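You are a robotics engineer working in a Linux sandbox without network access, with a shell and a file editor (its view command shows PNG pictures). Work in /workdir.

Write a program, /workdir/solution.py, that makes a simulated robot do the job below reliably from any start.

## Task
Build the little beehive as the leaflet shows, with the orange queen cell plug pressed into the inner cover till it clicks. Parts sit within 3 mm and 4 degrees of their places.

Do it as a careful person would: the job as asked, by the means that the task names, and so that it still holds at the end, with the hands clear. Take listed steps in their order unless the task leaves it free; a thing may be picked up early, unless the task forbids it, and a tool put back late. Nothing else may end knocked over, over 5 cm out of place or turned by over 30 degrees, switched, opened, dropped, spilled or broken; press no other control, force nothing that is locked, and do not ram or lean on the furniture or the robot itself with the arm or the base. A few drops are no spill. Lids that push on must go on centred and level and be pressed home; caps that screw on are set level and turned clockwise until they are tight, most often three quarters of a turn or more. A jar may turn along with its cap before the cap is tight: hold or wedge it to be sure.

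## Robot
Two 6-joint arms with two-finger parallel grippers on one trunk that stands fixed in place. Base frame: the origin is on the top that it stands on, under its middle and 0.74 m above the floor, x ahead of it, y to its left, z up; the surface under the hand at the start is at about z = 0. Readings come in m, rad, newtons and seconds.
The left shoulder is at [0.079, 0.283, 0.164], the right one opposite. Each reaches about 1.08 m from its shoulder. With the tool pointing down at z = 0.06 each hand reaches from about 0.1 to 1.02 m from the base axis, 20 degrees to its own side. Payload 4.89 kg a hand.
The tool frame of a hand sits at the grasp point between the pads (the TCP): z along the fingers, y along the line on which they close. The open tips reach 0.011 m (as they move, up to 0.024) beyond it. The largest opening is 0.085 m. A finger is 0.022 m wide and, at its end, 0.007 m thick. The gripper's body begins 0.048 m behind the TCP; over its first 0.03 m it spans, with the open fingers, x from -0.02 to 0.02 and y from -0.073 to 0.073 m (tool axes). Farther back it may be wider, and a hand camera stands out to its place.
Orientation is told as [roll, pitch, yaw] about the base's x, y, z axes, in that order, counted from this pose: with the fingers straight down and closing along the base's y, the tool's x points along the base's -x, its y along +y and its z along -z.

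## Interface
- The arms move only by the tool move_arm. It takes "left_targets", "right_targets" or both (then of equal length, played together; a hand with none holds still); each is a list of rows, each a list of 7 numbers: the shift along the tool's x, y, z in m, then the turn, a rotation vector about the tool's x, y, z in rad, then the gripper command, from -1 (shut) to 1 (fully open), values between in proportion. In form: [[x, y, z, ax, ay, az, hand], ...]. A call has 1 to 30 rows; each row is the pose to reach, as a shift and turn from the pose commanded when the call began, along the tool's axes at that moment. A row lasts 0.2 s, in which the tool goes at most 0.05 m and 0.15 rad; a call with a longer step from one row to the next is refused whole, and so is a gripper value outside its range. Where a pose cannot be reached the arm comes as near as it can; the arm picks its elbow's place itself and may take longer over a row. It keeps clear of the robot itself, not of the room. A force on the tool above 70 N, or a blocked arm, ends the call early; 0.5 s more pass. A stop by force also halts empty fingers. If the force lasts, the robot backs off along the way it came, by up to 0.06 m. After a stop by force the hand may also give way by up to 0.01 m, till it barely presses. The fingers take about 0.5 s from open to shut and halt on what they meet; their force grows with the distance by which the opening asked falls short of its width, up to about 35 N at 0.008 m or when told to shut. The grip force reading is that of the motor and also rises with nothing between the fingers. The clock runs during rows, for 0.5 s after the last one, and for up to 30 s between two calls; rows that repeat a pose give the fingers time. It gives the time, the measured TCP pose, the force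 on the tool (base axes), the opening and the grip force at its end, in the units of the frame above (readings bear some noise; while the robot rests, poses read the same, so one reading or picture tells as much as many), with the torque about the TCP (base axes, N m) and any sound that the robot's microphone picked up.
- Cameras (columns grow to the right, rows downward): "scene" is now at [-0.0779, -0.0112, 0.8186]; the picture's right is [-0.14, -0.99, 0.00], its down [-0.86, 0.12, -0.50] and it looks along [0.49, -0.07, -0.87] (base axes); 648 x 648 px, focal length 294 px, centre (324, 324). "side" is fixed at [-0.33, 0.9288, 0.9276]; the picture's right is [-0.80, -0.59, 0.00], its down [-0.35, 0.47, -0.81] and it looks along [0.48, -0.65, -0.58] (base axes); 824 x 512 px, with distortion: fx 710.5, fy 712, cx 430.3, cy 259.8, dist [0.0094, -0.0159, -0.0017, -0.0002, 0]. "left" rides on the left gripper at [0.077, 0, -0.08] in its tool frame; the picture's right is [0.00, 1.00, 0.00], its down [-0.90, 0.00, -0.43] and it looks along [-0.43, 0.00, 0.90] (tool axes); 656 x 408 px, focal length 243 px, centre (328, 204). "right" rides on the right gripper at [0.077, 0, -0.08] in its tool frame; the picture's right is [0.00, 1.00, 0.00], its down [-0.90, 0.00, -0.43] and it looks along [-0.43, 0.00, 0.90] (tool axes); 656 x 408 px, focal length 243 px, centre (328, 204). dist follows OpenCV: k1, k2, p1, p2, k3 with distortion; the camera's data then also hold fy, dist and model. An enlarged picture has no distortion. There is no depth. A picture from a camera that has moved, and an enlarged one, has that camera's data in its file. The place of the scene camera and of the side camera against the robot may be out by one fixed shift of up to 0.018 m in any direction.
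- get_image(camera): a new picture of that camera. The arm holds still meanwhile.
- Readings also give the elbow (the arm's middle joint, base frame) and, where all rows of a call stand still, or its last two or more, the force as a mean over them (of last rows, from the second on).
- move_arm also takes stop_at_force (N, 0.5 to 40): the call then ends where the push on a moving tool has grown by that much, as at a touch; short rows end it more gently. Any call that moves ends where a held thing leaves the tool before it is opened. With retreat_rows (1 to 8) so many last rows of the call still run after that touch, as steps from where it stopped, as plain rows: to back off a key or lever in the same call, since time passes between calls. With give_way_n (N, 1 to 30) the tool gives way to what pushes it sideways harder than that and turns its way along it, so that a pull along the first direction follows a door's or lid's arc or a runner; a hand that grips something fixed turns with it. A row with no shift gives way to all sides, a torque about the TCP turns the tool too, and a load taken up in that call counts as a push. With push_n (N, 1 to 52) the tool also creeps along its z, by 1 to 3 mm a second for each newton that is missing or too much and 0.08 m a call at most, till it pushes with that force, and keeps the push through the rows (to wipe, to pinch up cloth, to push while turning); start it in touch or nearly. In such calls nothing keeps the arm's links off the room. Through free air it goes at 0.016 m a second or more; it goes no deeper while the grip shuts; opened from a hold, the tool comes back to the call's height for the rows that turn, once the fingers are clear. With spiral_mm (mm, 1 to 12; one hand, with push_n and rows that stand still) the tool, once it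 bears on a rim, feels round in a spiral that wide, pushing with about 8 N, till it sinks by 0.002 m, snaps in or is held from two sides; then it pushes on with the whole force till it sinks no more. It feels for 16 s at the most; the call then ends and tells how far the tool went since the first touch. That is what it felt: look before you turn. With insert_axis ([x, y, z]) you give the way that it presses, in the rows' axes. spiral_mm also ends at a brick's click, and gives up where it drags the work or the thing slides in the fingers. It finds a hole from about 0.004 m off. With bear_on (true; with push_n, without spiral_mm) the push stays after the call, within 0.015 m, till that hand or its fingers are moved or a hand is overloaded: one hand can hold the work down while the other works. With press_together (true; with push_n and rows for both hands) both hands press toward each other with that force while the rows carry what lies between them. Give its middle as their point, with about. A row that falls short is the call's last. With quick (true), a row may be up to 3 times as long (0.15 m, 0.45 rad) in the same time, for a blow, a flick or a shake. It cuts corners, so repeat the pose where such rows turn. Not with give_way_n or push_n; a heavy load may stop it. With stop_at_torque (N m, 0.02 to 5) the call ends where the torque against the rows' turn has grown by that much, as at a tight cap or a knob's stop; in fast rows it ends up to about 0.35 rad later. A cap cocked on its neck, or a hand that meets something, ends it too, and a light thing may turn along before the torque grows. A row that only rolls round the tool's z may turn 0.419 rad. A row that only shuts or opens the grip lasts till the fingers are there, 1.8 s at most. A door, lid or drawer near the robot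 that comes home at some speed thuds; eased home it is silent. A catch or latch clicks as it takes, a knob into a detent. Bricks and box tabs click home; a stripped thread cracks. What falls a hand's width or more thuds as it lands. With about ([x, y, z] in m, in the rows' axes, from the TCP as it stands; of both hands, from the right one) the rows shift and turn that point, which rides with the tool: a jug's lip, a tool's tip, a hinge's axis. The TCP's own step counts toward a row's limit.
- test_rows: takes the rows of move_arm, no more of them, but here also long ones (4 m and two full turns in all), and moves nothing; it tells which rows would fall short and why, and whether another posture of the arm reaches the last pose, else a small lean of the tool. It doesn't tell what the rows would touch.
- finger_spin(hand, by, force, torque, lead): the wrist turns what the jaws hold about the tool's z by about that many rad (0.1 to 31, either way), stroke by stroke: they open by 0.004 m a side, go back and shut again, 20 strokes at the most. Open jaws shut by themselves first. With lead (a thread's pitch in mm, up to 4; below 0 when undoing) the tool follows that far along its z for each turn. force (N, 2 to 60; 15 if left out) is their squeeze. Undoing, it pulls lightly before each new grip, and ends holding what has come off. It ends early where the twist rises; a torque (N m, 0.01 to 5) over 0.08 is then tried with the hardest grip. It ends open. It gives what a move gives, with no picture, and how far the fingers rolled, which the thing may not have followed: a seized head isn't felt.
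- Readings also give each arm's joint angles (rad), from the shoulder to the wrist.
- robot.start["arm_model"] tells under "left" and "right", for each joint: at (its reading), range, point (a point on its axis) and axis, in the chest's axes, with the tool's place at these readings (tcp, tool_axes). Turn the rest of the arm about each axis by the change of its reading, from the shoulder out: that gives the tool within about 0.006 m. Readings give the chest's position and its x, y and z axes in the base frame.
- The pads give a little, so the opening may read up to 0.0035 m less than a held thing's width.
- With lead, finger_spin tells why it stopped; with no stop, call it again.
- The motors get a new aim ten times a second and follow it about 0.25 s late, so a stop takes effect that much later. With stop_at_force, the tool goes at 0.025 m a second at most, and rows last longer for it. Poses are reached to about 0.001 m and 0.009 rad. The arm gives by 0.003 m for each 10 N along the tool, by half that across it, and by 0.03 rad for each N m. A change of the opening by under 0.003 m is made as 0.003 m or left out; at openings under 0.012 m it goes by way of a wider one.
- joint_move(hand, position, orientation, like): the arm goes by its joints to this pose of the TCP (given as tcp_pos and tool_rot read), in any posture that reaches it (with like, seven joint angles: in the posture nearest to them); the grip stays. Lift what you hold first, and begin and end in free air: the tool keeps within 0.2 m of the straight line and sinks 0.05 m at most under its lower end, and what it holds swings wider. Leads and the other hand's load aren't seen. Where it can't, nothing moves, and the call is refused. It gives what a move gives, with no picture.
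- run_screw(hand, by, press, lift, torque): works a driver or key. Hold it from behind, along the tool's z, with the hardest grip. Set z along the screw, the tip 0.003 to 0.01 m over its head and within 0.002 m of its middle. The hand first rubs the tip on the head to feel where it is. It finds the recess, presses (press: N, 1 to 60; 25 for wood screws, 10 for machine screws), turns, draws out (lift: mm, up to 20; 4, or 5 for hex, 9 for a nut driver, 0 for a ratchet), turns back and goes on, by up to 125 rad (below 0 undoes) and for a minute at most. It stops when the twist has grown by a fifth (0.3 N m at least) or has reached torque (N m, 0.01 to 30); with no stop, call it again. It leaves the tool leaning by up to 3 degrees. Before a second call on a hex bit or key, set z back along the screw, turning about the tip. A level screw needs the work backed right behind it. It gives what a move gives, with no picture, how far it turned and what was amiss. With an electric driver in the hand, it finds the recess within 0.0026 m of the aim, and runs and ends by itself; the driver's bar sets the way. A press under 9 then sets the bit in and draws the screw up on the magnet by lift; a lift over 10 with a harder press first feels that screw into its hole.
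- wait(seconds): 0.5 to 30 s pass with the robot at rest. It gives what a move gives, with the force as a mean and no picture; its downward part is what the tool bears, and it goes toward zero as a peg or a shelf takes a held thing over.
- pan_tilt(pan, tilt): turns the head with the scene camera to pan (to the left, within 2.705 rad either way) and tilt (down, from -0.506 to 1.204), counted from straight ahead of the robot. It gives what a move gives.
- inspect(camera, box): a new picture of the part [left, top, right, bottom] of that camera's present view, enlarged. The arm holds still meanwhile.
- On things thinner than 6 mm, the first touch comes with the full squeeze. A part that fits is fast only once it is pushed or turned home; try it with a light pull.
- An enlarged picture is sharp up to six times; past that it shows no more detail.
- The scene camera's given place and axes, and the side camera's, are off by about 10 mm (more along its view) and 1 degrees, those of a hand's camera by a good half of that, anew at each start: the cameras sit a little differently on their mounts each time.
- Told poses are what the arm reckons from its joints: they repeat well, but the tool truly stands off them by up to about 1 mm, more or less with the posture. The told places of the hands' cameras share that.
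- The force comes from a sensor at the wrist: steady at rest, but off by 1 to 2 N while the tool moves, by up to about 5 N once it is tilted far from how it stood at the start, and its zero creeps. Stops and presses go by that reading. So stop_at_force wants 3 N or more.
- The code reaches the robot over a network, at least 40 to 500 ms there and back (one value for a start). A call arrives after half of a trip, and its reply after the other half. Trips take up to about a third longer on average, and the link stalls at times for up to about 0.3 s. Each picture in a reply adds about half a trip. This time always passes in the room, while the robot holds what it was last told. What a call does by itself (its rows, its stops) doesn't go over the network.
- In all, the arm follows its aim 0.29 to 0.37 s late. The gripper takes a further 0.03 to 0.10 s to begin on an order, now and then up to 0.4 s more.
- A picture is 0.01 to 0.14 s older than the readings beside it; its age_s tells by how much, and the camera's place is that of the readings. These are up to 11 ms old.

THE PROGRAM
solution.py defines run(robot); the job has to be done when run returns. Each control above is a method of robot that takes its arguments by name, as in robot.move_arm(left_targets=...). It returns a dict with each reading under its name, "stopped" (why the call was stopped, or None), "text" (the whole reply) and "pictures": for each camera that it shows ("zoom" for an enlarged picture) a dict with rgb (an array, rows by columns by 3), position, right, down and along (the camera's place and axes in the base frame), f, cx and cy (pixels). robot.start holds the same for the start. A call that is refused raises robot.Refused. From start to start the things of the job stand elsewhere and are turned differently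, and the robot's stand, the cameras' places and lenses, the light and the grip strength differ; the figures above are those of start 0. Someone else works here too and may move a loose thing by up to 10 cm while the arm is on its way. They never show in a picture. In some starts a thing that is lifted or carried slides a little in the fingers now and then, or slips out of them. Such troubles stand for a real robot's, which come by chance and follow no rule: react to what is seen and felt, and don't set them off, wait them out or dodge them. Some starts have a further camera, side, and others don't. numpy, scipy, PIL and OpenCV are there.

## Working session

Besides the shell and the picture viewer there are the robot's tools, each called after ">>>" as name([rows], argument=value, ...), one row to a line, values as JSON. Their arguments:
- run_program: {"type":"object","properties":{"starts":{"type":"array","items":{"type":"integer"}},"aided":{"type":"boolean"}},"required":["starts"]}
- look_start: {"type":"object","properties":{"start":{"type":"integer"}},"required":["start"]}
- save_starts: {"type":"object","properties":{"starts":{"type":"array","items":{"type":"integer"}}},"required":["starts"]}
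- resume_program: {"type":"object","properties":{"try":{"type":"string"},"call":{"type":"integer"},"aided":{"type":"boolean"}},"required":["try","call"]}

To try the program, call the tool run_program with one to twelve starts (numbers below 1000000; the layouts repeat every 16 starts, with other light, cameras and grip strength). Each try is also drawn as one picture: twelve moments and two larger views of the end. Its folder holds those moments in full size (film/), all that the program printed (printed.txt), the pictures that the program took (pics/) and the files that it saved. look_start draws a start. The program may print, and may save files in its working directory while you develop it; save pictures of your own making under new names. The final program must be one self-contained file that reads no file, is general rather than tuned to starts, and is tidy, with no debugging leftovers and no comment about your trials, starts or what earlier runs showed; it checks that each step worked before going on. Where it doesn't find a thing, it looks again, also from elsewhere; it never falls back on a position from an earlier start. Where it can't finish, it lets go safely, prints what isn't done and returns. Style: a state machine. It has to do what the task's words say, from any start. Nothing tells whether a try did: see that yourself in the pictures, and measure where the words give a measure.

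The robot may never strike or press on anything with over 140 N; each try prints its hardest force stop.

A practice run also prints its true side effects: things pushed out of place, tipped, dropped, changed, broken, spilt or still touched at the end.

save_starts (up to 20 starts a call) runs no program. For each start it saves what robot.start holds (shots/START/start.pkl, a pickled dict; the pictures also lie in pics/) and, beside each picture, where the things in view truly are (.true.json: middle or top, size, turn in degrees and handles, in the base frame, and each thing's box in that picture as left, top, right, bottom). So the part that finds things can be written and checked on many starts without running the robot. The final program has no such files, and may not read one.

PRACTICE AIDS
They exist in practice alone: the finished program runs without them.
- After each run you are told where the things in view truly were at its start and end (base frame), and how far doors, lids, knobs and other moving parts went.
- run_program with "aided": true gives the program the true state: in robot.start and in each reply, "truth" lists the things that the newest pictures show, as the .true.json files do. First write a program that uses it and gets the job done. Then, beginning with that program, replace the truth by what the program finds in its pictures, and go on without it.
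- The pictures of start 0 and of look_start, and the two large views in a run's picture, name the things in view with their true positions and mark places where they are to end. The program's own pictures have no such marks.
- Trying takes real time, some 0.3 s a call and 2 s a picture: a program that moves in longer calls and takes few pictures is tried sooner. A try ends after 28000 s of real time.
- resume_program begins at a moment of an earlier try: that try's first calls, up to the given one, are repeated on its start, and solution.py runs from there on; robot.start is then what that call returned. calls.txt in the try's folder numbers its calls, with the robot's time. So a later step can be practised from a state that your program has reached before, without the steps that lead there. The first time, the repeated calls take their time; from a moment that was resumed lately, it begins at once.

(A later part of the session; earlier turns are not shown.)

```bash
cd /workdir && cat src/55_arms* src/60_eyes* src/65_survey*
```

```text
# ---------------------------------------------------------------- moving an arm

STRIDE, TOUCH = 0.042, 6
REST = np.array([0.1, -0.4, 1.6, 1.2, math.pi / 2, 0])
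SPARE_POSTURES = np.array([(pan, lift, elbow, lift + elbow - pitch, math.pi / 2, 0) for pan in (0.1, 0.5, -0.4, -0.9, -1.4)
                           for lift, elbow, pitch in ((-0.4, 1.6, 0), (-0.6, 1.2, -0.8))])


class Setback(Exception):
    """A step has not gone as planned."""


class Arm:
    """An arm with its camera. `load` is the thing in its fingers and `hold` that thing's pose in the tool's frame."""

    def __init__(self, robot, hand, readings, room, random):
        self.robot, self.hand, self.readings, self.room, self.random = robot, hand, readings, room, random
        self.camera = Camera(hand, robot.start['pictures'][hand])
        self.opening = WIDEST
        self.other = self.load = self.hold = self.grip = None

    @property
    def tool(self):
        rotation = Rotation.from_euler('xyz', self.readings[self.hand + '_tool_rot']).as_matrix()
        return pose(self.readings[self.hand + '_tcp_pos'], rotation) @ FINGERS_DOWN

    @property
    def joints(self):
        return np.delete(self.readings[self.hand + '_joint angles'], 2)

    @property
    def width(self):
        return float(np.clip(self.readings[self.hand + '_width'], 0, WIDEST))

    @property
    def balls(self):
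        return whole_arm(self.hand, self.joints, self.width)

    @property
    def heard_click(self):
        return any(word in (self.readings.get('heard') or '') for word in ('snap', 'click'))

    @property
    def load_balls(self):
        return surface_balls(self.load.shape, self.hold) if self.load else None

    def take_readings(self, reply):
        """Notes a reply, and where the things in both hands now are."""
        self.readings.update({'heard': None, **reply})
        for arm in (self, self.other):
            if arm.load and arm.width < min(0.002, arm.grip.width / 3):
                lost, arm.load = arm.load, None
                if arm.other.load is not lost:
                    self.room.things.remove(lost)
                raise Setback(f'the {lost.kind} has slipped out of the {arm.hand} hand')
            if arm.load:
                arm.load.where = arm.tool @ arm.hold

    def settle(self):
        self.take_readings(self.robot.wait(seconds=0.5))

    def _send(self, rows, **guard):
        rows = [[*map(float, row), self.opening / (WIDEST / 2) - 1] for row in rows]
        reply = self.robot.move_arm(**{self.hand + '_targets': rows}, **guard)
        self.take_readings(reply)
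        if reply['stopped'] and 'as much as was asked' not in reply['stopped']:
            self.settle()
            raise Setback(reply['stopped'])
        return bool(reply['stopped'])

    def follow(self, tools, **guard):
        """Leads the tool through poses that lie close together; tells whether a touch has ended the move."""
        tools = list(tools)
        while tools:
            tools[:1] = between(self.tool, tools[0], STRIDE)
            back = inverse(self.tool)
            rows = [twist(back @ tool) for tool in tools[:30]]
            rows = list(itertools.takewhile(lambda row: np.linalg.norm(row[3:]) < 1.5, rows))
            if self._send(rows, **guard):
                return True
            distance, angle = apart(self.tool, tools[len(rows) - 1])
            if distance > 0.02 or angle > 0.08:
                raise Setback(f'the {self.hand} hand did not get where it was sent')
            del tools[:len(rows)]
        return False

    def line(self, goal, stride=STRIDE, **guard):
        return self.follow(between(self.tool, goal, stride), **guard)

    def set_opening(self, opening):
        self.opening = opening
        self._send(np.zeros((2, 6)))

    def travel(self, goal, opening=None):
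        """Goes to a joint vector by a free route; tells whether there is one."""
        opening = self.opening if opening is None else opening
        for margin in (0.03 if self.load else 0.02, 0.01):
            route = self.room.route(self.hand, self.joints, goal, max(self.width, opening), margin, self.random,
                                    self.load_balls, [self.load], self.other.balls)
            if route is not None:
                break
        else:
            return False
        tools = []
        for start, end in itertools.pairwise([self.joints, *route]):
            way = links(self.hand, np.linspace(start, end, 41))[-1]
            most = np.max([apart(first, second) for first, second in itertools.pairwise(way)], axis=0)
            count = max(1, math.ceil(40 * max(most / (STRIDE, 0.13))))
            tools += list(links(self.hand, np.linspace(start, end, count + 1)[[*range(1, count + 1), count]])[-1])
        self.opening = opening
        self.follow(tools)
        return True

    def rest(self):
        """Folds the arm up, out of the scene camera's way."""
        return any(self.travel(REST + (pan, 0, 0, 0, 0, 0), None if self.load else WIDEST) for pan in (0, 0.15, 0.3))


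def cheapest(options, surcharge, patience=40):
    """Of (cost, ...) tuples, the one that is cheapest with its surcharge, which is only worked out where it may matter."""
    best, misses = (math.inf,), 0
    for cost, *rest in sorted(options, key=lambda option: option[0]):
        if cost >= best[0] or misses > patience * max(1, best[0] - cost):
            break
        cost += surcharge(*rest)
        best, misses = ((cost, *rest), 0) if cost < best[0] else (best, misses + 1)
    return best if len(best) > 1 else None


# ---------------------------------------------------------------- taking pictures from good places


def samples(*things):
    """Points spread over the surfaces of things."""
    return np.vstack([apply(thing.where, thing.shape.face_points[:60]) for thing in things])


class Eyes:
    """The three cameras."""

    def __init__(self, robot, arms, room, random):
        self.robot, self.arms, self.room, self.random = robot, arms, room, random
        self.scene = Camera('scene', robot.start['pictures']['scene'])
        self.cameras = [self.scene] + [arm.camera for arm in arms.values()]
        for camera in self.cameras:
            self.view(camera).learn_colour_cast()

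    def view(self, camera, picture=None):
        """A picture as taken just now; without one, just what the camera would have in its field."""
        told = told_pose(camera.first_picture) if camera is self.scene else self.arms[camera.name].tool @ CAMERA
        body = [balls[0] for arm in self.arms.values() for balls in body_balls(arm.hand, arm.joints, arm.width)]
        return View(camera, picture or camera.first_picture, told, np.vstack(body + [MAST]))

    def take(self, camera, points=None, margin=0.02):
        """A new picture, enlarged as far as it still shows the points with a margin round them."""
        field = self.view(camera)
        if points is not None:
            pixels, local = field.project(points)
            border = margin * field.focal / np.maximum(local[:, 2:], 0.02)
            low, high = np.clip([(pixels - border).min(axis=0), (pixels + border).max(axis=0)], 0, field.size)
            half = max(1 / 6, *((high - low) / field.size)) * field.size / 2
            if half[0] < 0.42 * field.size[0]:
                middle = np.clip((low + high) / 2, half, field.size - half)
                box = [int(round(value)) for value in (*(middle - half), *(middle + half))]
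                return self.view(camera, self.robot.inspect(camera=camera.name, box=box)['pictures']['zoom'])
        return self.view(camera, self.robot.get_image(camera=camera.name)['pictures'][camera.name])

    def views_of(self, points, margin=0.02):
        """New pictures from each camera that has a fair share of the points in sight."""
        self.arms['left'].settle()
        fields = [self.view(camera) for camera in self.cameras]
        return [self.take(field.camera, points, margin) for field in fields
                if (field.shows(points) & self.room.unhidden(field.where[:3, 3], points)).mean() > 0.06]

    def _vantages(self, target, distances, count=2500):
        """Random poses of a hand whose camera has the target a little above the middle of its picture."""
        bearing, roll = self.random.uniform(-math.pi, math.pi, (2, count))
        steepness = self.random.uniform(8 * DEG, 65 * DEG, count)
        cameras = shift(*target) @ turns(2, bearing) @ turns(0, math.pi - steepness) @ turns(2, roll)
        cameras[:, :3, 3] -= cameras[:, :3, 2] * self.random.uniform(*distances, (count, 1))
        return cameras @ turn(x=-9 * DEG) @ inverse(CAMERA)

    def go_and_see(self, arm, points, dislike, distances=(0.27, 0.36), clear_of=None, in_the_way=None):
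        """Takes a hand to where its camera sees the points well; tells whether it found a place.

        `dislike` gives a cost for a batch of camera poses. The arm keeps away from the balls `clear_of`
        and looks past the balls `in_the_way`; both are the other arm as it stands if left out.
        """
        present = arm.other.balls
        clear_of = present if clear_of is None else np.vstack([clear_of, present])
        in_the_way = present if in_the_way is None else in_the_way
        joints = joints_for(arm.hand, self._vantages((points.min(axis=0) + points.max(axis=0)) / 2, distances))
        joints = np.vstack([arm.joints, SPARE_POSTURES, joints[((joints > JOINT_LOW + 0.1) & (joints < JOINT_HIGH - 0.1)).all(axis=1)]])
        tools = links(arm.hand, joints)[-1]
        crowded = gap_between(balls_at(tools, rod((0, 0, -0.01), (0, 0, -0.25), 0.04, 2)), clear_of[clear_of[:, 3] > 0.015]) < 0.04
        costs = (dislike(tools @ CAMERA) + 0.4 * np.linalg.norm((joints - arm.joints) * JOINT_LEVER, axis=1)
                 + 0.3 * np.linalg.norm((joints - REST) * JOINT_LEVER, axis=1) + 0.25 * (np.arange(len(joints)) > 0))
        fingers = hand_balls(round(WIDEST / MM))

        @functools.cache
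        def surcharge(k):
            if (self.room.slack(arm.hand, joints[k], WIDEST, other=clear_of)[0] < (0, 0.005, 0.035, 0.035)).any():
                return math.inf
            body = np.vstack([balls_at(tools[k:k + 1], fingers)[0], in_the_way])
            field = View(arm.camera, arm.camera.first_picture, tools[k] @ CAMERA, body)
            seen = field.shows(points) & self.room.unhidden(field.where[:3, 3], points)
            return 3 * max(0.0, 1 - seen.mean() / 0.45) + max(0.0, np.linalg.norm(points.mean(axis=0) - field.where[:3, 3]) - distances[1]) * 4

        options = {k: (cost, k) for k, cost in enumerate(costs) if not crowded[k]}
        for _ in range(4):
            choice = cheapest(options.values(), surcharge, 15)
            if choice is None:
                break
            if choice[1] == 0 and arm.opening == WIDEST or arm.travel(joints[choice[1]], WIDEST):
                return True
            del options[choice[1]]
        return False


def likeness(earlier):
    """A dislike for camera poses that are close to those of some earlier views."""
    def dislike(cameras):
        gaps = [np.linalg.norm(cameras[:, :3, 3] - view.told[:3, 3], axis=1) / 0.2
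                + 0.4 * np.linalg.norm(cameras[:, :3, 0] - view.told[:3, 0], axis=1) for view in earlier]
        return 2 * np.maximum(0, 1.6 - np.min(gaps + [np.full(len(cameras), 1.6)], axis=0))
    return dislike


def askance(target, axis):
    """A dislike for camera poses that do not see the target along an axis, from either side."""
    return lambda cameras: 2 * (1 - np.abs(unit(cameras[:, :3, 3] - target) @ axis))


# ---------------------------------------------------------------- keeping track of where things are

TABLE_CORNERS = np.array(list(itertools.product((0.0, 0.75), (-0.65, 0.65), (0.0, 0.2))))
RACKS = {'board rack': ('vent board', 'side board', 'side board', 'entrance board'), 'frame rack': ('frame',) * 3}
SEARCH_ORDER = ('leaflet', 'roof', 'feeder', 'side board', 'entrance board', 'vent board', 'cover', 'frame', 'plug')


def convincing(agreement):
    return agreement.edges > 0.55 and agreement.colours > 0.2 and agreement.shown > 0.25


def rolled_level(plug):
    """The same pose of a plug, rolled about its own axis till its y axis is level."""
    return plug @ turn(z=math.atan2(plug[2, 1], plug[2, 0]))


def by_its_hole(cover, views, others):
    """The pose of a cover, turned end for end if the views show its dark hole at the other end."""
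    evidence = 0.0
    for view in views:
        height = COVER_TOP if apply(inverse(cover.where), view.where[:3, 3])[2] > 0 else 0
        for end in (1, -1):
            spots = np.array([(end * HOLE_X + x, y, height) for x, y in ((0, 0), (0, 16), (0, -16))]) * MM
            if view.in_sight(cover.shape, cover.where, spots, others).all():
                columns, rows = np.round(view.project(apply(cover.where, spots))[0]).astype(int).T
                middle, *beside = view.tones[rows, columns].mean(axis=1)
                evidence += end * (np.clip(min(beside) - middle, 0, 0.5) - 0.2)
    return cover.where if evidence >= 0 else cover.where @ turn(z=math.pi)


class Surveyor:
    """Finds the hive and the loose things, and measures them again when asked."""

    def __init__(self, eyes, arms, room, random):
        self.eyes, self.arms, self.room, self.random = eyes, arms, room, random
        self.hive = None

    def get_bearings(self):
        """Finds the hive and uses it to learn how the cameras sit; gives the views that this took."""
        self.room.level = 0.15
        self.room.least_pan = {hand: min(arm.joints[0], REST[0]) - 0.005 for hand, arm in self.arms.items()}
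        self._find_hive()
        y = self.hive.middle[1]
        self.room.side_walls = (min(y - 0.66, -0.5), max(y + 0.66, 0.5))
        views = []
        for arm in self.arms.values():
            views += self._calibrate_hand(arm, np.array([0.03, 0.03, 0.03, 0.03, 0.03, 0.05]) * LEVEL / (30 if views else 1))
        self.arms['left'].settle()
        if not calibrate(self.eyes.scene, [self.eyes.take(self.eyes.scene, self.hive.corners)], self.hive, np.full(6, 1e-5), self.random):
            raise Setback('the scene camera does not show the hive where the hands saw it')
        return views

    def _find_hive(self):
        for arm in self.arms.values():
            arm.rest()
        self.arms['left'].settle()
        views = [self.eyes.take(self.eyes.scene, TABLE_CORNERS)]
        leaflet = find('leaflet', views, [], self.random)[0]
        self.room.things = [leaflet] if leaflet else []
        for arm in [None, *self.arms.values()] * 2:
            if arm and self.eyes.go_and_see(arm, np.array([[0.3, 0, 0.05], [0.5, 0, 0.05]]), likeness(views), (0.4, 0.5)):
                arm.settle()
                views.append(self.eyes.take(arm.camera))
            self.hive, agreement = find('floor', views[-1:], self.room.things, self.random)
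            if self.hive and agreement.edges > 0.45 and agreement.colours > 0.3:
                self.room.things.append(self.hive)
                return
        raise Setback('the hive floor is not to be seen')

    def _calibrate_hand(self, arm, spread):
        views = []
        for wanted in (5, 7, 9):
            for _ in range(wanted - len(views)):
                if self.eyes.go_and_see(arm, samples(self.hive), likeness(views), (0.29, 0.36)):
                    arm.settle()
                    views.append(self.eyes.take(arm.camera))
            if calibrate(arm.camera, views[-6:], self.hive, spread, self.random) >= 4:
                arm.rest()
                return views
        raise Setback(f'the pictures of the {arm.hand} hand do not agree on the hive')

    def survey(self, kinds, views=()):
        """Accounts for the hive and for loose things of these kinds, looking again wherever one is in doubt."""
        wanted, views = collections.Counter([*kinds, 'leaflet']), list(views)
        for arm in self.arms.values():
            arm.rest()
        self.arms['left'].settle()
        middle = self.hive.middle[1]
        for side in (1, -1):
            region = np.array(list(itertools.product((0.02, 0.62), (middle - side * 0.1, middle + side * 0.5), (0, 0.12))))
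            views.append(self.eyes.take(self.eyes.scene, region))
        for arm in self.arms.values():
            views += self._look_at(np.array([0.27, middle + SIDES[arm.hand] * 0.25, 0.04]), 0.18, views, arm)
        self.locate_hive(views)
        for _ in range(6):
            doubts = self._take_stock(wanted, views)
            if not doubts:
                break
            for spot, radius in doubts[:2]:
                views += self._look_at(spot, radius, views)
        self._add_racks()
        self.room.level, self.room.least_pan = 0.0, dict.fromkeys(SIDES, JOINT_LOW[0])

    def _look_at(self, spot, radius, earlier, arm=None):
        """New views of a ball, from a place where no camera has been yet."""
        points = spot + radius * self.random.uniform(-1, 1, (60, 3)) * (1, 1, 0.3)
        points[:, 2] = np.maximum(points[:, 2], 0.005)
        arms = sorted(self.arms.values(), key=lambda arm: -SIDES[arm.hand] * spot[1] + self.random.normal() * 0.08)
        for arm in [arm] if arm else arms:
            if not arm.load and self.eyes.go_and_see(arm, points, likeness(earlier), (0.22 + radius / 2, 0.32 + radius / 2)):
                arm.settle()
                return [self.eyes.take(arm.camera, points, 0.06)]
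        return []

    def _loose(self):
        loads = [arm.load for arm in self.arms.values()]
        return [thing for thing in self.room.all_but(self.hive, *loads) if thing.kind not in RACKS]

    def _take_stock(self, wanted, views):
        """Checks the known things and searches for the missing ones; gives balls in which to look for those still missing."""
        rejected = self._weed(views)
        for fallen in (False, True):
            for kind in SEARCH_ORDER:
                for _ in range(wanted[kind] - sum(thing.kind == kind for thing in self.room.things)):
                    thing, agreement = find(kind, views, self.room.things, self.random, fallen and kind != 'leaflet')
                    if thing and agreement.score > 0:
                        self.room.things.append(thing)
            rejected = self._weed(views)
            missing = wanted - collections.Counter(thing.kind for thing in self.room.things)
            if not missing:
                return []
        return [(thing.middle, thing.shape.radius + 0.03) for thing in rejected[:1]] + [(self._least_seen_spot(views), 0.15)]

    def _weed(self, views):
        """Fits the loose things to the views, and takes those out of the room that the views do not bear out."""
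        rejected = []
        for thing in self._loose():
            others = self.room.all_but(thing)
            near = [view for view in views if view.shows(samples(thing)).mean() > 0.2]
            adjust([(thing, near, *freedom(thing.kind, 0.005))], (0.003, 0.002), others)
            if not convincing(Agreement(thing, near, others)):
                self.room.things.remove(thing)
                rejected.append(thing)
            elif thing.kind == 'cover':
                thing.where = by_its_hole(thing, near, others)
        return rejected

    def _least_seen_spot(self, views):
        spots = self.random.uniform((0.0, -0.5, 0.01), (0.68, 0.5, 0.01), (600, 3)) + (0, self.hive.middle[1], 0)
        spots = spots[self.room.gaps(np.c_[spots, np.zeros(len(spots))]) > 0.005]
        sharpness = sum((view.shows(spots) & self.room.unhidden(view.where[:3, 3], spots))
                        * view.focal / np.linalg.norm(spots - view.where[:3, 3], axis=1) for view in views)
        return spots[np.argmin(sharpness)]

    def _add_racks(self):
        """The racks have the table's colour, so they are placed by the parts that stand in them."""
        for rack, kinds in RACKS.items():
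            standing = [thing for thing in self._loose() if thing.kind in kinds and thing.where[2, 2] > 0.95 and thing.where[2, 3] < 0.015]
            feet = np.array([thing.where[:2, 3] for thing in standing])
            if len(standing) == len(kinds) and np.ptp(feet, axis=0).max() < 0.16 and all(thing.kind != rack for thing in self.room.things):
                self.room.things.append(Thing(rack, shift(*feet.mean(axis=0)) @ turn(z=yaw_of(standing[0].where))))

    def locate_hive(self, views):
        """Measures the hive anew, searching round its last place if it is no longer there."""
        others = self.room.all_but(self.hive)
        views = [view for view in views if view.shows(samples(self.hive)).mean() > 0.15]
        fit, agreement = best_fit(self.hive, [self.hive.where], views, others, *freedom('floor', 0.003))
        for reach in (0.012, 0.05):
            if agreement.edges < 0.65:
                fit, agreement = refind(fit, views, others, *freedom('floor', reach), self.random)
        if not convincing(agreement):
            raise Setback('the hive is not where it was')
        self.hive.where = fit.where

    def measure(self, thing, views, pivot, spread):
        """Measures a thing anew, within about twice the spreads of its last pose."""
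        others = self.room.all_but(thing)
        fit, agreement = refind(thing, views, others, pivot, spread, self.random)
        for wider in (2, 4):
            if agreement.edges < 0.78:
                fit, agreement = max((fit, agreement), refind(fit, views, others, pivot, wider * spread, self.random),
                                     key=lambda pair: pair[1].score)
        if not convincing(agreement):
            raise Setback(f'the {thing.kind} is not where it was')
        thing.where = by_its_hole(fit, views, others) if thing.kind == 'cover' else fit.where

    def measure_hold(self, arm, views):
        """Measures how far a load has slid and swung between the pads."""
        round_grip = arm.load.kind in ('cover', 'plug')
        spread = np.array([0.008, 0.0007, 0.008, 0.012, 0.1, 0.06 if round_grip else 0.012])
        self.measure(arm.load, views, inverse(arm.hold) @ shift(z=0.012), spread)
        arm.hold = inverse(arm.tool) @ arm.load.where
```

```bash
cd /workdir && cat src/70_grips*
```

```text
# ---------------------------------------------------------------- grips, and choosing among them

Grip = collections.namedtuple('Grip', 'tool width opening release flaw')
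Plan = collections.namedtuple('Plan', 'cost arm thing grip')
X, Y = np.eye(3)[:2]
LEANS = (0, -15, 15, -30, 30, -45, 45, -60, 60)
APPROACH, HOVER, HANDOVER = 0.07, 0.172, 3.0
PLUG_PROUD = 0.008


def pinches(rims, inward, across, width, depth, play=10, release=7, leans=LEANS, flaw=0.0):
    """Grips that close along `across` and reach inward from points on a part's rim; the first point is the best.

    Sizes are in mm and leans in degrees. Each finger stands off by `play` on its way in and by `release` on its way out.
    """
    axes = pose(rotation=np.c_[np.cross(across, inward), across, inward])
    grips = []
    for rim, lean, flip in itertools.product(np.array(rims, float), leans, (0, math.pi)):
        reach = (depth / 2 - 11 * abs(math.sin(lean * DEG))) / math.cos(lean * DEG) * MM - tip_of(width * MM)
        tool = shift(*(rim + inward * depth / 2) * MM) @ axes @ turn(y=lean * DEG) @ shift(z=reach) @ turn(z=flip)
        grips.append(Grip(tool, width * MM, (width + 2 * play) * MM, (width + 2 * release) * MM,
                          flaw + np.linalg.norm(rim - rims[0]) / 45 + abs(lean) / 45))
    return grips


def board_grips(kind):
    half = SHAPES[kind].high[0] / MM
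    along, few = [x for x in (0, -20, 20, -40, 40, -80, 80) if abs(x) < half], (0, -35, 35)
    grips = pinches([(x, 0, BOARD_HEIGHT) for x in along], -UP, Y, 8, 36)
    grips += pinches([(x, 0, BOARD_HEIGHT) for x in along], -UP, Y, 8, 20, play=4, leans=few, flaw=1.5)
    grips += pinches([(x, 0, 0) for x in (0, -40, 40)], UP, Y, 8, 24, leans=few, flaw=1)
    for side in (-1, 1):
        grips += pinches([(side * half, 0, z) for z in (60, 25, 90)], -side * X, Y, 8, 22, leans=few, flaw=1)
        if kind != 'side board':
            grips += pinches([(x, 4 * side, 114) for x in (0, -40, 40)], -side * Y, X, 16, 7, 4, 4, (0,), flaw=2)
    return grips


def hanging_grips(kind):
    """Grips for the parts that hang by a top bar."""
    frame, few = kind == 'frame', (0, -35, 35)
    grips = []
    for depth, flaw in ((30, 0), (24, 0.2)) if frame else ((20, 0),):
        grips += pinches([(0, y, FRAME_HEIGHT) for y in (0, -20, 20, -40, 40)], -UP, X, 22, depth, 6, 3, flaw=flaw)
    width = 16 if frame else 30
    grips += pinches([(0, y, 0) for y in (0, -35, 35)], UP, X, width, 22, leans=few, flaw=1)
    for side in (-1, 1):
        grips += pinches([(0, side * 59, z) for z in (50, 22)], -side * Y, X, width, 22, leans=few, flaw=1)
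        if frame:
            grips += pinches([(11 * side, y, 94) for y in (0, -30, 30)], -side * X, UP, 12, 7.5, 6, 6, (0, -12, 12), flaw=2)
            grips += pinches([(8 * side, y, 4) for y in (0, -30, 30)], -side * X, UP, 8, 5, 6, 6, (0,), flaw=3)
        else:
            grips += pinches([(15 * side, y, 39) for y in (0, -25, 25)], -side * X, UP, 78, 11, 1.5, 1.5, (0,), flaw=2)
        grips += [grip for end in (-1, 1) for grip in pinches([(11 * side, 71 * end, 94)], -side * X, UP, 12, 19, 6, 6, (0,), flaw=3)]
    return grips


def cover_grips():
    grips = []
    for angle in np.arange(12) * math.pi / 12:
        across = math.cos(angle) * X + math.sin(angle) * Y
        grips += pinches([(0, 0, KNOB_TOP)], -UP, across, 22, 14, leans=(0, -15, 15, -30, 30))
    for side in (-1, 1):
        grips += pinches([(x, 79 * side, 9) for x in (0, -50, 50)], -side * Y, UP, 6, 15, leans=(0, -30, 30), flaw=1)
        grips += pinches([(109 * side, y, 9) for y in (0, -40, 40)], -side * X, UP, 6, 22, leans=(0, -30, 30), flaw=2)
    return grips


def roof_grips():
    grips = pinches([(x, 0, HANDLE_TOP) for x in (0, -12, 12)], -UP, Y, 18, 19, leans=LEANS[:7])
    grips += pinches([(0, 0, HANDLE_TOP)], -UP, X, 70, 19, 7, 7, LEANS[:5], flaw=1)
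    for side in (-1, 1):
        grips += pinches([(x, 86 * side, 0) for x in (0, -50, 50)], UP, Y, 6, 30, leans=(0, -30, 30), flaw=1)
        grips += pinches([(116 * side, y, 0) for y in (0, -40, 40)], UP, X, 6, 30, leans=(0, -30, 30), flaw=1.5)
    return grips


def plug_grips():
    """Pinches across the head, and across the stem for a plug that has to change hands."""
    grips = []
    for height, width, slants, flaw in ((37, 22, (45, 30, 60, 15, 0, 75, 90), 0), (14, 9.5, (90, 120, 150, 180), 2)):
        for roll, slant, flip in itertools.product(np.arange(8) * math.pi / 4, slants, (0, math.pi)):
            tool = (shift(z=height * MM) @ turn(z=roll) @ turn(y=math.pi - slant * DEG)
                    @ shift(z=5.5 * MM - tip_of(width * MM)) @ turn(z=flip))
            grips.append(Grip(tool, width * MM, (width + 18) * MM, (width + 12) * MM, flaw + abs(slant - slants[0]) / 60))
    return grips


GRIPS = {**{kind: board_grips(kind) for kind in ('vent board', 'side board', 'entrance board')},
         'frame': hanging_grips('frame'), 'feeder': hanging_grips('feeder'),
         'cover': cover_grips(), 'roof': roof_grips(), 'plug': plug_grips()}


def way_in(tool):
    return np.array([tool @ shift(z=-APPROACH * share) for share in (1, 0.5, 0.2, 0)])


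def way_down(kind, seat, held_at):
    """Tool poses from the hover down to where a part is let go, and on along the hand's way out."""
    tool = shift(z=PLUG_PROUD * (kind == 'plug')) @ seat @ held_at
    drop = HOVER - seat[2, 3] - PLUG_PROUD * (kind == 'plug')
    return np.array([shift(z=drop * share) @ tool for share in (1, 0.5, 0.15)] + list(way_in(tool)[::-1]))


class Planner:
    """Chooses hands, grips and handovers. It avoids tool poses at which something has gone wrong."""

    def __init__(self, room, random):
        self.room, self.random, self.mishaps = room, random, []

    def tightness(self, arm, tools, opening, load=None, skip=(), other=None):
        """A cost for leading a hand through some poses: the less room, the higher."""
        joints = joints_for(arm.hand, tools)
        if not (np.isfinite(joints).all() and np.abs(joints - joints[0]).max() < 1.2):
            return math.inf
        upper, rest, hand, arms = self.room.slack(arm.hand, joints, opening, load, skip, other).min(axis=0)
        if min(upper, rest, hand + 0.004, arms - 0.003) < 0:
            return math.inf
        if other is None and SIDES[arm.hand] * tools[0][1, 3] < 0 and not self._can_make_way(arm.other, whole_arm(arm.hand, joints[[0, -1]], opening)):
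            return math.inf
        leeway = np.minimum(joints - JOINT_LOW, JOINT_HIGH - joints).min()
        repeats = sum(min(1.0, 0.08 / (3 * distance + angle / 4 + 1e-3)) for culprit, mishap in self.mishaps if culprit is arm
                      for distance, angle in [apart(mishap, tools[-1])])
        return (np.interp(hand, (-0.004, 0, 0.001, 0.003), (6, 1, 0.2, 0)) + np.interp(min(upper, rest), (0, 0.015), (0.5, 0))
                + np.interp(leeway, (0, 0.12), (0.5, 0)) + repeats)

    def _can_make_way(self, arm, balls):
        postures = np.concatenate(solid_balls(arm.hand, SPARE_POSTURES, WIDEST), axis=1)
        return any((self.room.slack(arm.hand, joints, WIDEST)[0, :3] > (0, 0.005, 0.035)).all()
                   for joints in SPARE_POSTURES[gap_between(postures, balls) > 0.04])

    def picking(self, arm, thing, grip):
        tool = thing.where @ grip.tool
        if arm.other.load is thing:
            giver = whole_arm(arm.other.hand, arm.other.joints, arm.other.grip.release)
            return self.tightness(arm, way_in(tool), grip.opening, other=giver)
        cost = self.tightness(arm, way_in(tool), grip.opening)
        if cost < math.inf:
            cost += self.tightness(arm, [shift(z=rise) @ tool for rise in (0.025, 0.05)], grip.width, skip=[thing])
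        return cost

    def placing(self, arm, thing, grip, seats):
        """The cost of seating a thing that is held by a grip, and the best of the seats."""
        joints = joints_for(arm.hand, seats @ grip.tool)
        options = [(0.3 * np.linalg.norm((row - REST)[3:] * JOINT_LEVER[3:]), seat) for row, seat in zip(joints, seats) if np.isfinite(row).all()]
        return cheapest(options, lambda seat: self.tightness(arm, way_down(thing.kind, seat, grip.tool), grip.release, skip=[thing])) or (math.inf, None)

    def burden(self, thing):
        """A cost for a thing that lies under another."""
        lifted = np.array([surface_balls(thing.shape, shift(z=rise) @ thing.where) for rise in (0.008, 0.016, 0.028, 0.04)])
        racks = [other for other in self.room.things if other.kind in RACKS]
        return np.interp(self.room.gaps(lifted, [thing] + racks).min(), (-0.003, -0.001), (8, 0))

    def takers(self, kind, grip):
        """The grips by which the other hand could take a thing that one hand holds by this grip."""
        def solid(opening):
            return np.vstack([hand_balls(round(opening / MM))[::2], rod((0, 0, -0.15), (0, 0, -0.25), 0.06)])

        giver = balls_at(grip.tool[None], solid(grip.release))[0]
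        return [taker for taker in GRIPS[kind]
                if gap_between(balls_at(way_in(taker.tool)[::3], solid(taker.opening)), giver).min() > 0.006]

    def onward(self, thing, seats):
        """A function that tells what it costs to get a thing from a hand's grip to its seat, through other hands if need be."""
        known = {}

        def direct(arm, grip):
            if (arm, id(grip)) not in known:
                known[arm, id(grip)] = self.placing(arm, thing, grip, seats)[0]
            return known[arm, id(grip)]

        def cost(arm, grip, handovers=True):
            if direct(arm, grip) < math.inf or not handovers:
                return direct(arm, grip)
            after = cheapest([(taker.flaw, taker) for taker in self.takers(thing.kind, grip)], functools.partial(direct, arm.other))
            return HANDOVER + min(after[0] if after else math.inf, HANDOVER + 2)

        return cost

    def pick(self, things, arms, seats, preference):
        """The best way to take one of some things that are alike; None if no hand can take any."""
        onward, options = self.onward(things[0], seats), []
        for thing in things:
            grips, base = GRIPS[thing.kind], self.burden(thing) + preference(thing)
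            for arm in arms:
                joints = joints_for(arm.hand, thing.where @ np.array([grip.tool for grip in grips]))
                effort = 0.3 * np.linalg.norm((joints - REST) * JOINT_LEVER, axis=1) + 7 * max(0, -SIDES[arm.hand] * thing.middle[1])
                options += [(base + grip.flaw + cost, arm, thing, grip) for grip, cost in zip(grips, effort) if np.isfinite(cost)]
        for handovers in (False, True):
            def surcharge(arm, thing, grip):
                cost = self.picking(arm, thing, grip)
                return cost + onward(arm, grip, handovers) if cost < math.inf else cost

            choice = cheapest(options, surcharge)
            if choice and (handovers or choice[0] - preference(choice[2]) < 2 * HANDOVER):
                return Plan(*choice)
        return None

    def meeting(self, giver, seats):
        """Joints at which a hand can offer its load to the other; None if there are none."""
        thing, taker, count = giver.load, giver.other, 6000
        places = self.random.uniform((0.28, -0.2, 0.3), (0.52, 0.2, 0.48), (count, 3))
        poses = from_twist(np.c_[places, Rotation.random(count, self.random).as_rotvec()]) @ shift(*-thing.shape.middle)
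        offers = joints_for(giver.hand, poses @ giver.grip.tool)
        poses, offers = poses[np.isfinite(offers[:, 0])], offers[np.isfinite(offers[:, 0])]
        lever = (poses[:, :3, :3] @ (thing.shape.middle - apply(giver.grip.tool, (0, 0, 0.015))))
        strain = 8 * np.linalg.norm(lever[:, :2], axis=1) + 4 * np.maximum(0, lever[:, 2]) + np.linalg.norm((offers - REST) * JOINT_LEVER, axis=1)
        onward = self.onward(thing, seats)

        @functools.cache
        def offering(k):
            spare = self.room.slack(giver.hand, offers[k], giver.width, giver.load_balls, [thing])[0]
            return whole_arm(giver.hand, offers[k], giver.grip.release) if (spare >= (0, 0.01, 0.04, 0.04)).all() else None

        def surcharge(grip, choices):
            efforts = strain + np.linalg.norm((joints_for(taker.hand, poses @ grip.tool) - REST) * JOINT_LEVER, axis=1)
            for k in np.argsort(efforts)[:min(12, np.isfinite(efforts).sum())]:
                if offering(k) is not None and self.tightness(taker, way_in(poses[k] @ grip.tool), grip.opening, skip=[thing], other=offering(k)) < 0.4:
                    choices.append(offers[k])
                    return 0.5 * efforts[k] + onward(taker, grip)
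            return math.inf

        choice = cheapest([(grip.flaw, grip, []) for grip in self.takers(thing.kind, giver.grip)], surcharge)
        return choice[2][0] if choice else None
```

```bash
cd /workdir && cat src/80_job*; cat dev/rec.py dev/trace.py
```

```text
# ---------------------------------------------------------------- the job, as a state machine

MOST_SETBACKS, MOST_STATES_PER_STEP = 7, 90


class Job:
    """Each state is a method that gives the next state. A setback leads to `recover`."""

    def __init__(self, robot):
        self.robot, self.random, self.room = robot, np.random.default_rng(0), Room()
        readings = dict(robot.start)
        self.arms = {hand: Arm(robot, hand, readings, self.room, self.random) for hand in SIDES}
        for hand, arm in self.arms.items():
            arm.other = self.arms[OTHER[hand]]
        self.eyes = Eyes(robot, self.arms, self.room, self.random)
        self.surveyor = Surveyor(self.eyes, self.arms, self.room, self.random)
        self.planner = Planner(self.room, self.random)
        self.done, self.setbacks, self.states, self.jams = 0, 0, 0, 0
        self.plan = self.seat = self.picked_at = None
        self.oriented = self.pressed = False

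    def run(self):
        state = self.get_bearings
        while state:
            self.states += 1
            try:
                state = state()
            except (Setback, self.robot.Refused) as setback:
                print(f'Setback: {setback}')
                self.setbacks += 1
                state = self.recover
            if state and (self.setbacks > MOST_SETBACKS or self.states > MOST_STATES_PER_STEP):
                state = self.give_up()

    @property
    def step(self):
        return STEPS[self.done]

    @property
    def hive(self):
        return self.surveyor.hive

    @property
    def seats(self):
        return self.hive.where @ self.step.variants

    @property
    def holder(self):
        return next((arm for arm in self.arms.values() if arm.load), None)

    # ---- states

    def get_bearings(self):
        views = self.surveyor.get_bearings()
        self.oriented = True
        self.surveyor.survey([step.kind for step in STEPS], views)
        return self.choose

    def choose(self):
        """Ticks off a part that sits in its place, or decides how to take the next one."""
        if self.done == len(STEPS):
            return self.finish
        things = [thing for thing in self.room.things if thing.kind == self.step.kind]
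        for thing in things:
            aside, above, angle = self._misfit(thing)
            if thing.kind == 'plug' and aside < 0.008 and above < 0.022 and angle < 20 * DEG and not (self.pressed and above < 0.0025):
                self.plan = Plan(0, None, thing, None)
                return self.press
            if math.hypot(aside, above) < 0.0027 and angle < 3.5 * DEG:
                return self._tick_off(thing)
        if not things:
            raise Setback(f'the {self.step.name} is not to be seen')
        if self.step.kind == 'plug':
            things[0].where = rolled_level(things[0].where)
        self.plan = self.planner.pick(things, self.arms.values(), self.seats, lambda thing: -20 * self._on_hive(thing))
        if self.plan is None:
            raise Setback(f'no hand can take the {self.step.name} as it lies')
        return self.reach

    def reach(self):
        """Brings the open hand before the part and makes sure that the part is still there."""
        _, arm, thing, grip = self.plan
        way = way_in(thing.where @ grip.tool)
        if not arm.other.load:
            self._post_watcher(arm, thing, grip, self.planner.placing(arm, thing, grip, self.seats)[1], way)
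        self._go(arm, way[0], grip.opening)
        before = thing.at(thing.where)
        views = self.eyes.views_of(samples(thing), 0.035)
        if arm.other.load:
            self.surveyor.measure_hold(arm.other, views)
        else:
            self.surveyor.measure(thing, views, *freedom(thing.kind, 0.006))
        if thing.kind == 'plug' and not arm.other.load:
            thing.where = rolled_level(thing.where)
        if np.linalg.norm(thing.corners - before.corners, axis=1).max() > 0.008 or self.planner.picking(arm, thing, grip) > self.plan.cost + 21:
            return self.take_over if arm.other.load else self.choose
        return self.grasp

    def grasp(self):
        _, arm, thing, grip = self.plan
        way = way_in(thing.where @ grip.tool)
        arm.line(way[0])
        arm.line(way[1], 0.012)
        if arm.line(way[-1], 0.004, stop_at_force=TOUCH):
            if apart(arm.tool, way[-1])[0] > 0.004:
                self._back_out(arm, way[-1], f'the fingers met something on their way to the {self.step.name}')
            arm.line(arm.tool @ shift(z=-0.001))
        held_at = grip.tool @ shift(z=(inverse(way[-1]) @ arm.tool)[2, 3])
        arm.set_opening(0)
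        if not -0.0045 < arm.width - grip.width < 0.003:
            arm.set_opening(max(grip.opening, min(WIDEST, arm.width + 0.008)))
            self._back_out(arm, way[-1], f'the fingers did not close on the {self.step.name}')
        arm.load, arm.hold, arm.grip = thing, inverse(held_at), grip._replace(tool=held_at)
        if arm.other.load:
            self._let_go(arm.other)
            return self.carry
        self.picked_at = thing.where
        return self.lift

    def lift(self):
        """Lifts the part straight up, over the tops of the others if the arm has the room."""
        arm = self.holder
        tools = np.array([shift(z=rise) @ arm.tool for rise in np.arange(0.01, max(0.03, HOVER - arm.load.bottom), 0.01)])
        joints = joints_for(arm.hand, tools)
        possible = np.isfinite(joints[:, 0])
        possible[possible] = (self.room.slack(arm.hand, joints[possible], arm.width, None, [arm.load], arm.other.balls) > (0, 0, 0, 0.01)).all(axis=1)
        possible[:4] = True
        tools = tools[:np.argmin([*possible, False])]
        arm.follow([*tools[:3], *tools[3:][::-2][::-1]])
        return self.carry

    def carry(self):
        """Takes the part over its place, with the other hand's camera watching."""
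        arm = self.holder
        self.seat = self.planner.placing(arm, arm.load, arm.grip, self.seats)[1]
        if self.seat is None:
            return self.offer
        self._post_watcher(arm, arm.load, arm.grip, self.seat)
        self._go(arm, way_down(arm.load.kind, self.seat, arm.grip.tool)[0])
        return self.align

    def offer(self):
        """Holds the part out to the other hand, since this grip cannot seat it."""
        arm = self.holder
        joints = self.planner.meeting(arm, self.seats)
        if joints is None:
            raise Setback(f'the {self.step.name} cannot change hands')
        arm.other.rest()
        self._go(arm, links(arm.hand, joints)[-1][0])
        self.eyes.go_and_see(arm.other, samples(arm.load), askance(arm.load.middle, arm.tool[:3, 1]))
        self.surveyor.measure_hold(arm, self.eyes.views_of(samples(arm.load), 0.05))
        return self.take_over

    def take_over(self):
        arm = self.holder
        self.plan = self.planner.pick([arm.load], [arm.other], self.seats, lambda thing: 0)
        return self.reach if self.plan else self.offer

    def align(self):
        """Measures the part against the hive and corrects, till little is left to correct."""
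        arm = self.holder
        self._measure_load(arm)
        self.seat = min(self.seats, key=lambda seat: apart(seat, arm.load.where)[1])
        way = way_down(arm.load.kind, self.seat, arm.grip.tool)
        distance, angle = apart(arm.tool, way[0])
        if angle > 60 * DEG or self.planner.tightness(arm, way, arm.grip.release, skip=[arm.load]) == math.inf:
            return self.carry
        arm.line(way[0], 0.02)
        return self.align if distance > 0.02 or angle > 7 * DEG else self.lower

    def lower(self):
        """Lowers the part by feel; one that stops short is lifted and aligned again."""
        arm, plug = self.holder, self.step.kind == 'plug'
        goal = way_down(arm.load.kind, self.seat, arm.grip.tool)[3]
        if self.jams:
            goal = shift(*self.random.normal(size=2) * 0.0004 * min(self.jams, 3)) @ goal
        heights = [arm.tool[2, 3] - goal[2, 3]]
        while heights[-1] > (0.001 if plug else -0.006):
            bottom = heights[-1] + self.seat[2, 3]
            heights.append(heights[-1] - (0.0025 if 0.125 < bottom < 0.15 or heights[-1] < 0.03 else 0.005))
        arm.follow([shift(z=height) @ goal for height in heights[1:]], stop_at_force=TOUCH + 2 * min(self.jams, 3))
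        if arm.tool[2, 3] - goal[2, 3] > (0.008 if plug else 0.003):
            self._measure_load(arm)
            if self._misfit(arm.load)[1] > (PLUG_PROUD + 0.008 if plug else 0.003):
                self.jams += 1
                arm.line(shift(z=HOVER - arm.load.bottom) @ arm.tool, 0.01)
                return self.align
        return self.release

    def release(self):
        arm = self.holder
        self.plan, self.pressed = Plan(0, arm, arm.load, arm.grip), False
        self._let_go(arm)
        return self.check

    def press(self):
        """Presses the plug home with the tips of the shut fingers."""
        plug, options = self.plan.thing, []
        flush = self.hive.where @ self.step.seat @ shift(z=PLUG_TOP * MM)
        for arm, yaw, lean in itertools.product(self.arms.values(), np.arange(12) * math.pi / 6, (0, 10, 20)):
            tool = flush @ turn(z=yaw) @ turn(y=lean * DEG) @ FINGERS_DOWN @ shift(z=-tip_of(0))
            joints = joints_for(arm.hand, tool)[0]
            if np.isfinite(joints).all():
                options.append((lean / 5 + np.linalg.norm((joints - arm.joints) * JOINT_LEVER), arm, tool))
        choice = cheapest(options, lambda arm, tool: self.planner.tightness(arm, [shift(z=0.05) @ tool, tool], 0, skip=[plug]))
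        if choice is None:
            raise Setback('no hand can press the plug')
        _, arm, tool = choice
        self._go(arm, shift(z=0.05) @ tool, 0)
        arm.line(shift(z=self._misfit(plug)[1] + 0.008) @ tool, 0.01)
        for force in (22, 36):
            arm.line(shift(z=-0.018) @ tool, 0.002, stop_at_force=force)
            clicked = arm.heard_click
            arm.line(shift(z=0.006) @ arm.tool)
            if clicked:
                break
        self.pressed = True
        arm.line(shift(z=0.07) @ tool)
        arm.set_opening(WIDEST)
        return self.check

    def check(self):
        """Measures the part that has just been let go."""
        thing = self.plan.thing
        views = self.eyes.views_of(samples(thing, self.hive))
        self.surveyor.locate_hive(views)
        self.surveyor.measure(thing, views, *freedom(thing.kind, 0.006))
        return self.choose

    def recover(self):
        """Looks at everything again and goes on from what is found."""
        if not self.oriented:
            return self.get_bearings
        if self.done == len(STEPS):
            return self.finish
        self.surveyor.survey([step.kind for step in STEPS[self.done:]])
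        return self.carry if self.holder else self.choose

    def finish(self):
        if not all([arm.rest() for arm in self.arms.values()]):
            raise Setback('the hands cannot get clear')
        print('The hive is built.')

    def give_up(self):
        """Puts down what is held, takes the hands clear and tells what is left."""
        for action in (self._put_back, *(arm.rest for arm in self.arms.values())):
            try:
                action()
            except (Setback, self.robot.Refused) as setback:
                print(f'Setback: {setback}')
        print('Not done:', ', '.join(step.name for step in STEPS[self.done:]) or 'taking the hands clear')

    # ---- helpers of the states

    def _misfit(self, thing):
        """How far a thing is beside and above the present step's place, and how far it is turned from it."""
        seat = min(self.seats, key=lambda seat: apart(seat, thing.where)[1])
        offset = thing.middle - apply(seat, thing.shape.middle)
        angle = math.acos(min(1.0, thing.where[2, 2])) if thing.kind == 'plug' else apart(seat, thing.where)[1]
        return math.hypot(*offset[:2]), offset[2], angle

    def _on_hive(self, thing):
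        return self.hive.shape.box.depth(apply(inverse(self.hive.where), thing.middle * (1, 1, 0) + (0, 0, 0.05))) < 0

    def _tick_off(self, thing):
        print(f'In place: {self.step.name}')
        self.room.things.remove(thing)
        self.done += 1
        self.hive.shape = hive_shape(STEPS[:self.done])
        self.setbacks = self.states = self.jams = 0
        self.planner.mishaps.clear()
        return self.choose

    def _go(self, arm, tool, opening=None):
        """Travels to a tool pose; the other arm makes way if need be."""
        joints = joints_for(arm.hand, tool)[0]
        if np.isfinite(joints).all():
            if self.room.slack(arm.hand, joints, WIDEST, other=arm.other.balls)[0, 3] < 0.02 and not arm.other.load:
                self.eyes.go_and_see(arm.other, samples(self.hive), likeness([]), clear_of=whole_arm(arm.hand, joints, WIDEST))
            if arm.travel(joints, opening) or not arm.other.load and arm.other.rest() and arm.travel(joints, opening):
                return
        self.planner.mishaps += [(arm, tool)] * 3
        raise Setback(f'the {arm.hand} arm finds no way')

    def _post_watcher(self, arm, thing, grip, seat, way=()):
        """Takes the other hand out of this one's way, to where it sees the part over the hive from the side."""
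        down = way_down(thing.kind, seat, grip.tool)[::3] if seat is not None else []
        joints = joints_for(arm.hand, [*down, *way[::3]])
        clear_of = whole_arm(arm.hand, joints[np.isfinite(joints[:, 0])], grip.opening)
        if seat is None:
            self.eyes.go_and_see(arm.other, samples(thing), likeness([]), clear_of=clear_of)
            return
        hovering = thing.at(down[0] @ inverse(grip.tool))
        self.eyes.go_and_see(arm.other, samples(hovering, self.hive), askance(hovering.middle, down[0][:3, 1]), (0.3, 0.42),
                             np.vstack([clear_of, surface_balls(thing.shape, hovering.where)]), whole_arm(arm.hand, joints[0], grip.width))

    def _measure_load(self, arm):
        views = self.eyes.views_of(samples(arm.load, self.hive))
        self.surveyor.measure_hold(arm, views)
        self.surveyor.locate_hive(views)
        arm.grip = arm.grip._replace(tool=inverse(arm.hold))

    def _back_out(self, arm, tool, reason):
        self.planner.mishaps.append((arm, tool))
        arm.line(tool @ shift(z=-APPROACH), 0.012)
        raise Setback(reason)

    def _let_go(self, arm):
        arm.load = None
        arm.set_opening(arm.grip.release)
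        arm.line(arm.tool @ shift(z=-APPROACH), 0.012)

    def _put_back(self):
        arm = self.holder
        if arm:
            joints = joints_for(arm.hand, shift(z=0.06) @ self.picked_at @ arm.grip.tool)[0]
            if np.isfinite(joints).all():
                arm.travel(joints)
            arm.line(shift(z=-arm.load.bottom - 0.005) @ arm.tool, 0.004, stop_at_force=TOUCH)
            self._let_go(arm)


def run(robot):
    Job(robot).run()
import pickle, time
class Rec:
    """dev only: logs every call and reply"""
    def __init__(s,robot):
        s._r=robot; s.start=robot.start; s.Refused=robot.Refused; s.log=[('start',{},s._slim(robot.start))]
    def _slim(s,r):
        d={k:v for k,v in r.items() if k!='pictures'}
        d['pictures']={n:{k:(v if k!='rgb' else cv2.imencode('.png',v)[1].tobytes()) for k,v in c.items()} for n,c in r.get('pictures',{}).items()}
        return d
    def __getattr__(s,n):
        f=getattr(s._r,n)
        def g(**kw):
            try: r=f(**kw)
            except s.Refused as e:
                s.log.append((n,kw,{'refused':str(e)})); raise
            s.log.append((n,kw,s._slim(r))); return r
        return g
    def save(s): pickle.dump(s.log,open('log.pkl','wb'))


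# ---- dev only: record everything
import pickle, time, traceback
def run(robot):
    R=Rec(robot); EV=[]; VS={}; TR=[]; job=None
    def now(): return len(R.log)-1
    def snap(): return dict(things=[(t.kind,t.where.copy()) for t in job.room.things],done=job.done,fix={c.name:c.fix.copy() for c in job.eyes.cameras},cast={c.name:c.table_colour for c in job.eyes.cameras})
    take=Eyes.take
    def take2(s,*a,**k):
        v=take(s,*a,**k); v.idx=now(); VS[v.idx]=(v.camera.name,v.told,v.body.astype(np.float32)); return v
    Eyes.take=take2
    def event(name,describe):
        f=getattr(Surveyor,name)
        def g(s,*a):
            e=dict(name=name,at=now(),before=snap(),**describe(s,*a)); EV.append(e); t0=time.process_time()
            try: return f(s,*a)
            except Setback: e['failed']=True; raise
            finally: e['after']=snap(); e['cpu']=time.process_time()-t0
        setattr(Surveyor,name,g)
    event('measure',lambda s,t,v,p,sp:dict(k=s.room.things.index(t),views=[x.idx for x in v],pivot=p,spread=sp))
    event('locate_hive',lambda s,v:dict(views=[x.idx for x in v]))
    event('_take_stock',lambda s,w,v:dict(views=[x.idx for x in v],wanted=w))
    def state(name):
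        f=getattr(Job,name)
        def g(s):
            t0=time.process_time(); i=now(); x=''
            try: return f(s)
            except Exception as e: x='!! '+str(e)[:150]; raise
            finally:
                p=s.plan
                if name in('choose','take_over') and p and p.grip and p.cost: x+=f' {p.thing.kind} {p.arm.hand} cost {p.cost:.1f} flaw {p.grip.flaw:.1f} w {p.grip.width*1e3:.0f}'
                TR.append((name,s.done,i+1,now(),round(time.process_time()-t0,1),x))
        setattr(Job,name,g)
    for n in 'get_bearings choose reach grasp lift carry offer take_over align lower release press check recover finish give_up'.split():
        if hasattr(Job,n): state(n)
    try:
        job=Job(R)
        if 'dev_hook' in globals(): dev_hook(job)
        job.run()
    except Exception: print(traceback.format_exc()[-900:])
    finally:
        R.save(); pickle.dump(dict(EV=EV,VS=VS,TR=TR),open('events.pkl','wb'))
        print('calls',now(),'cpu %.0f'%time.process_time())
```

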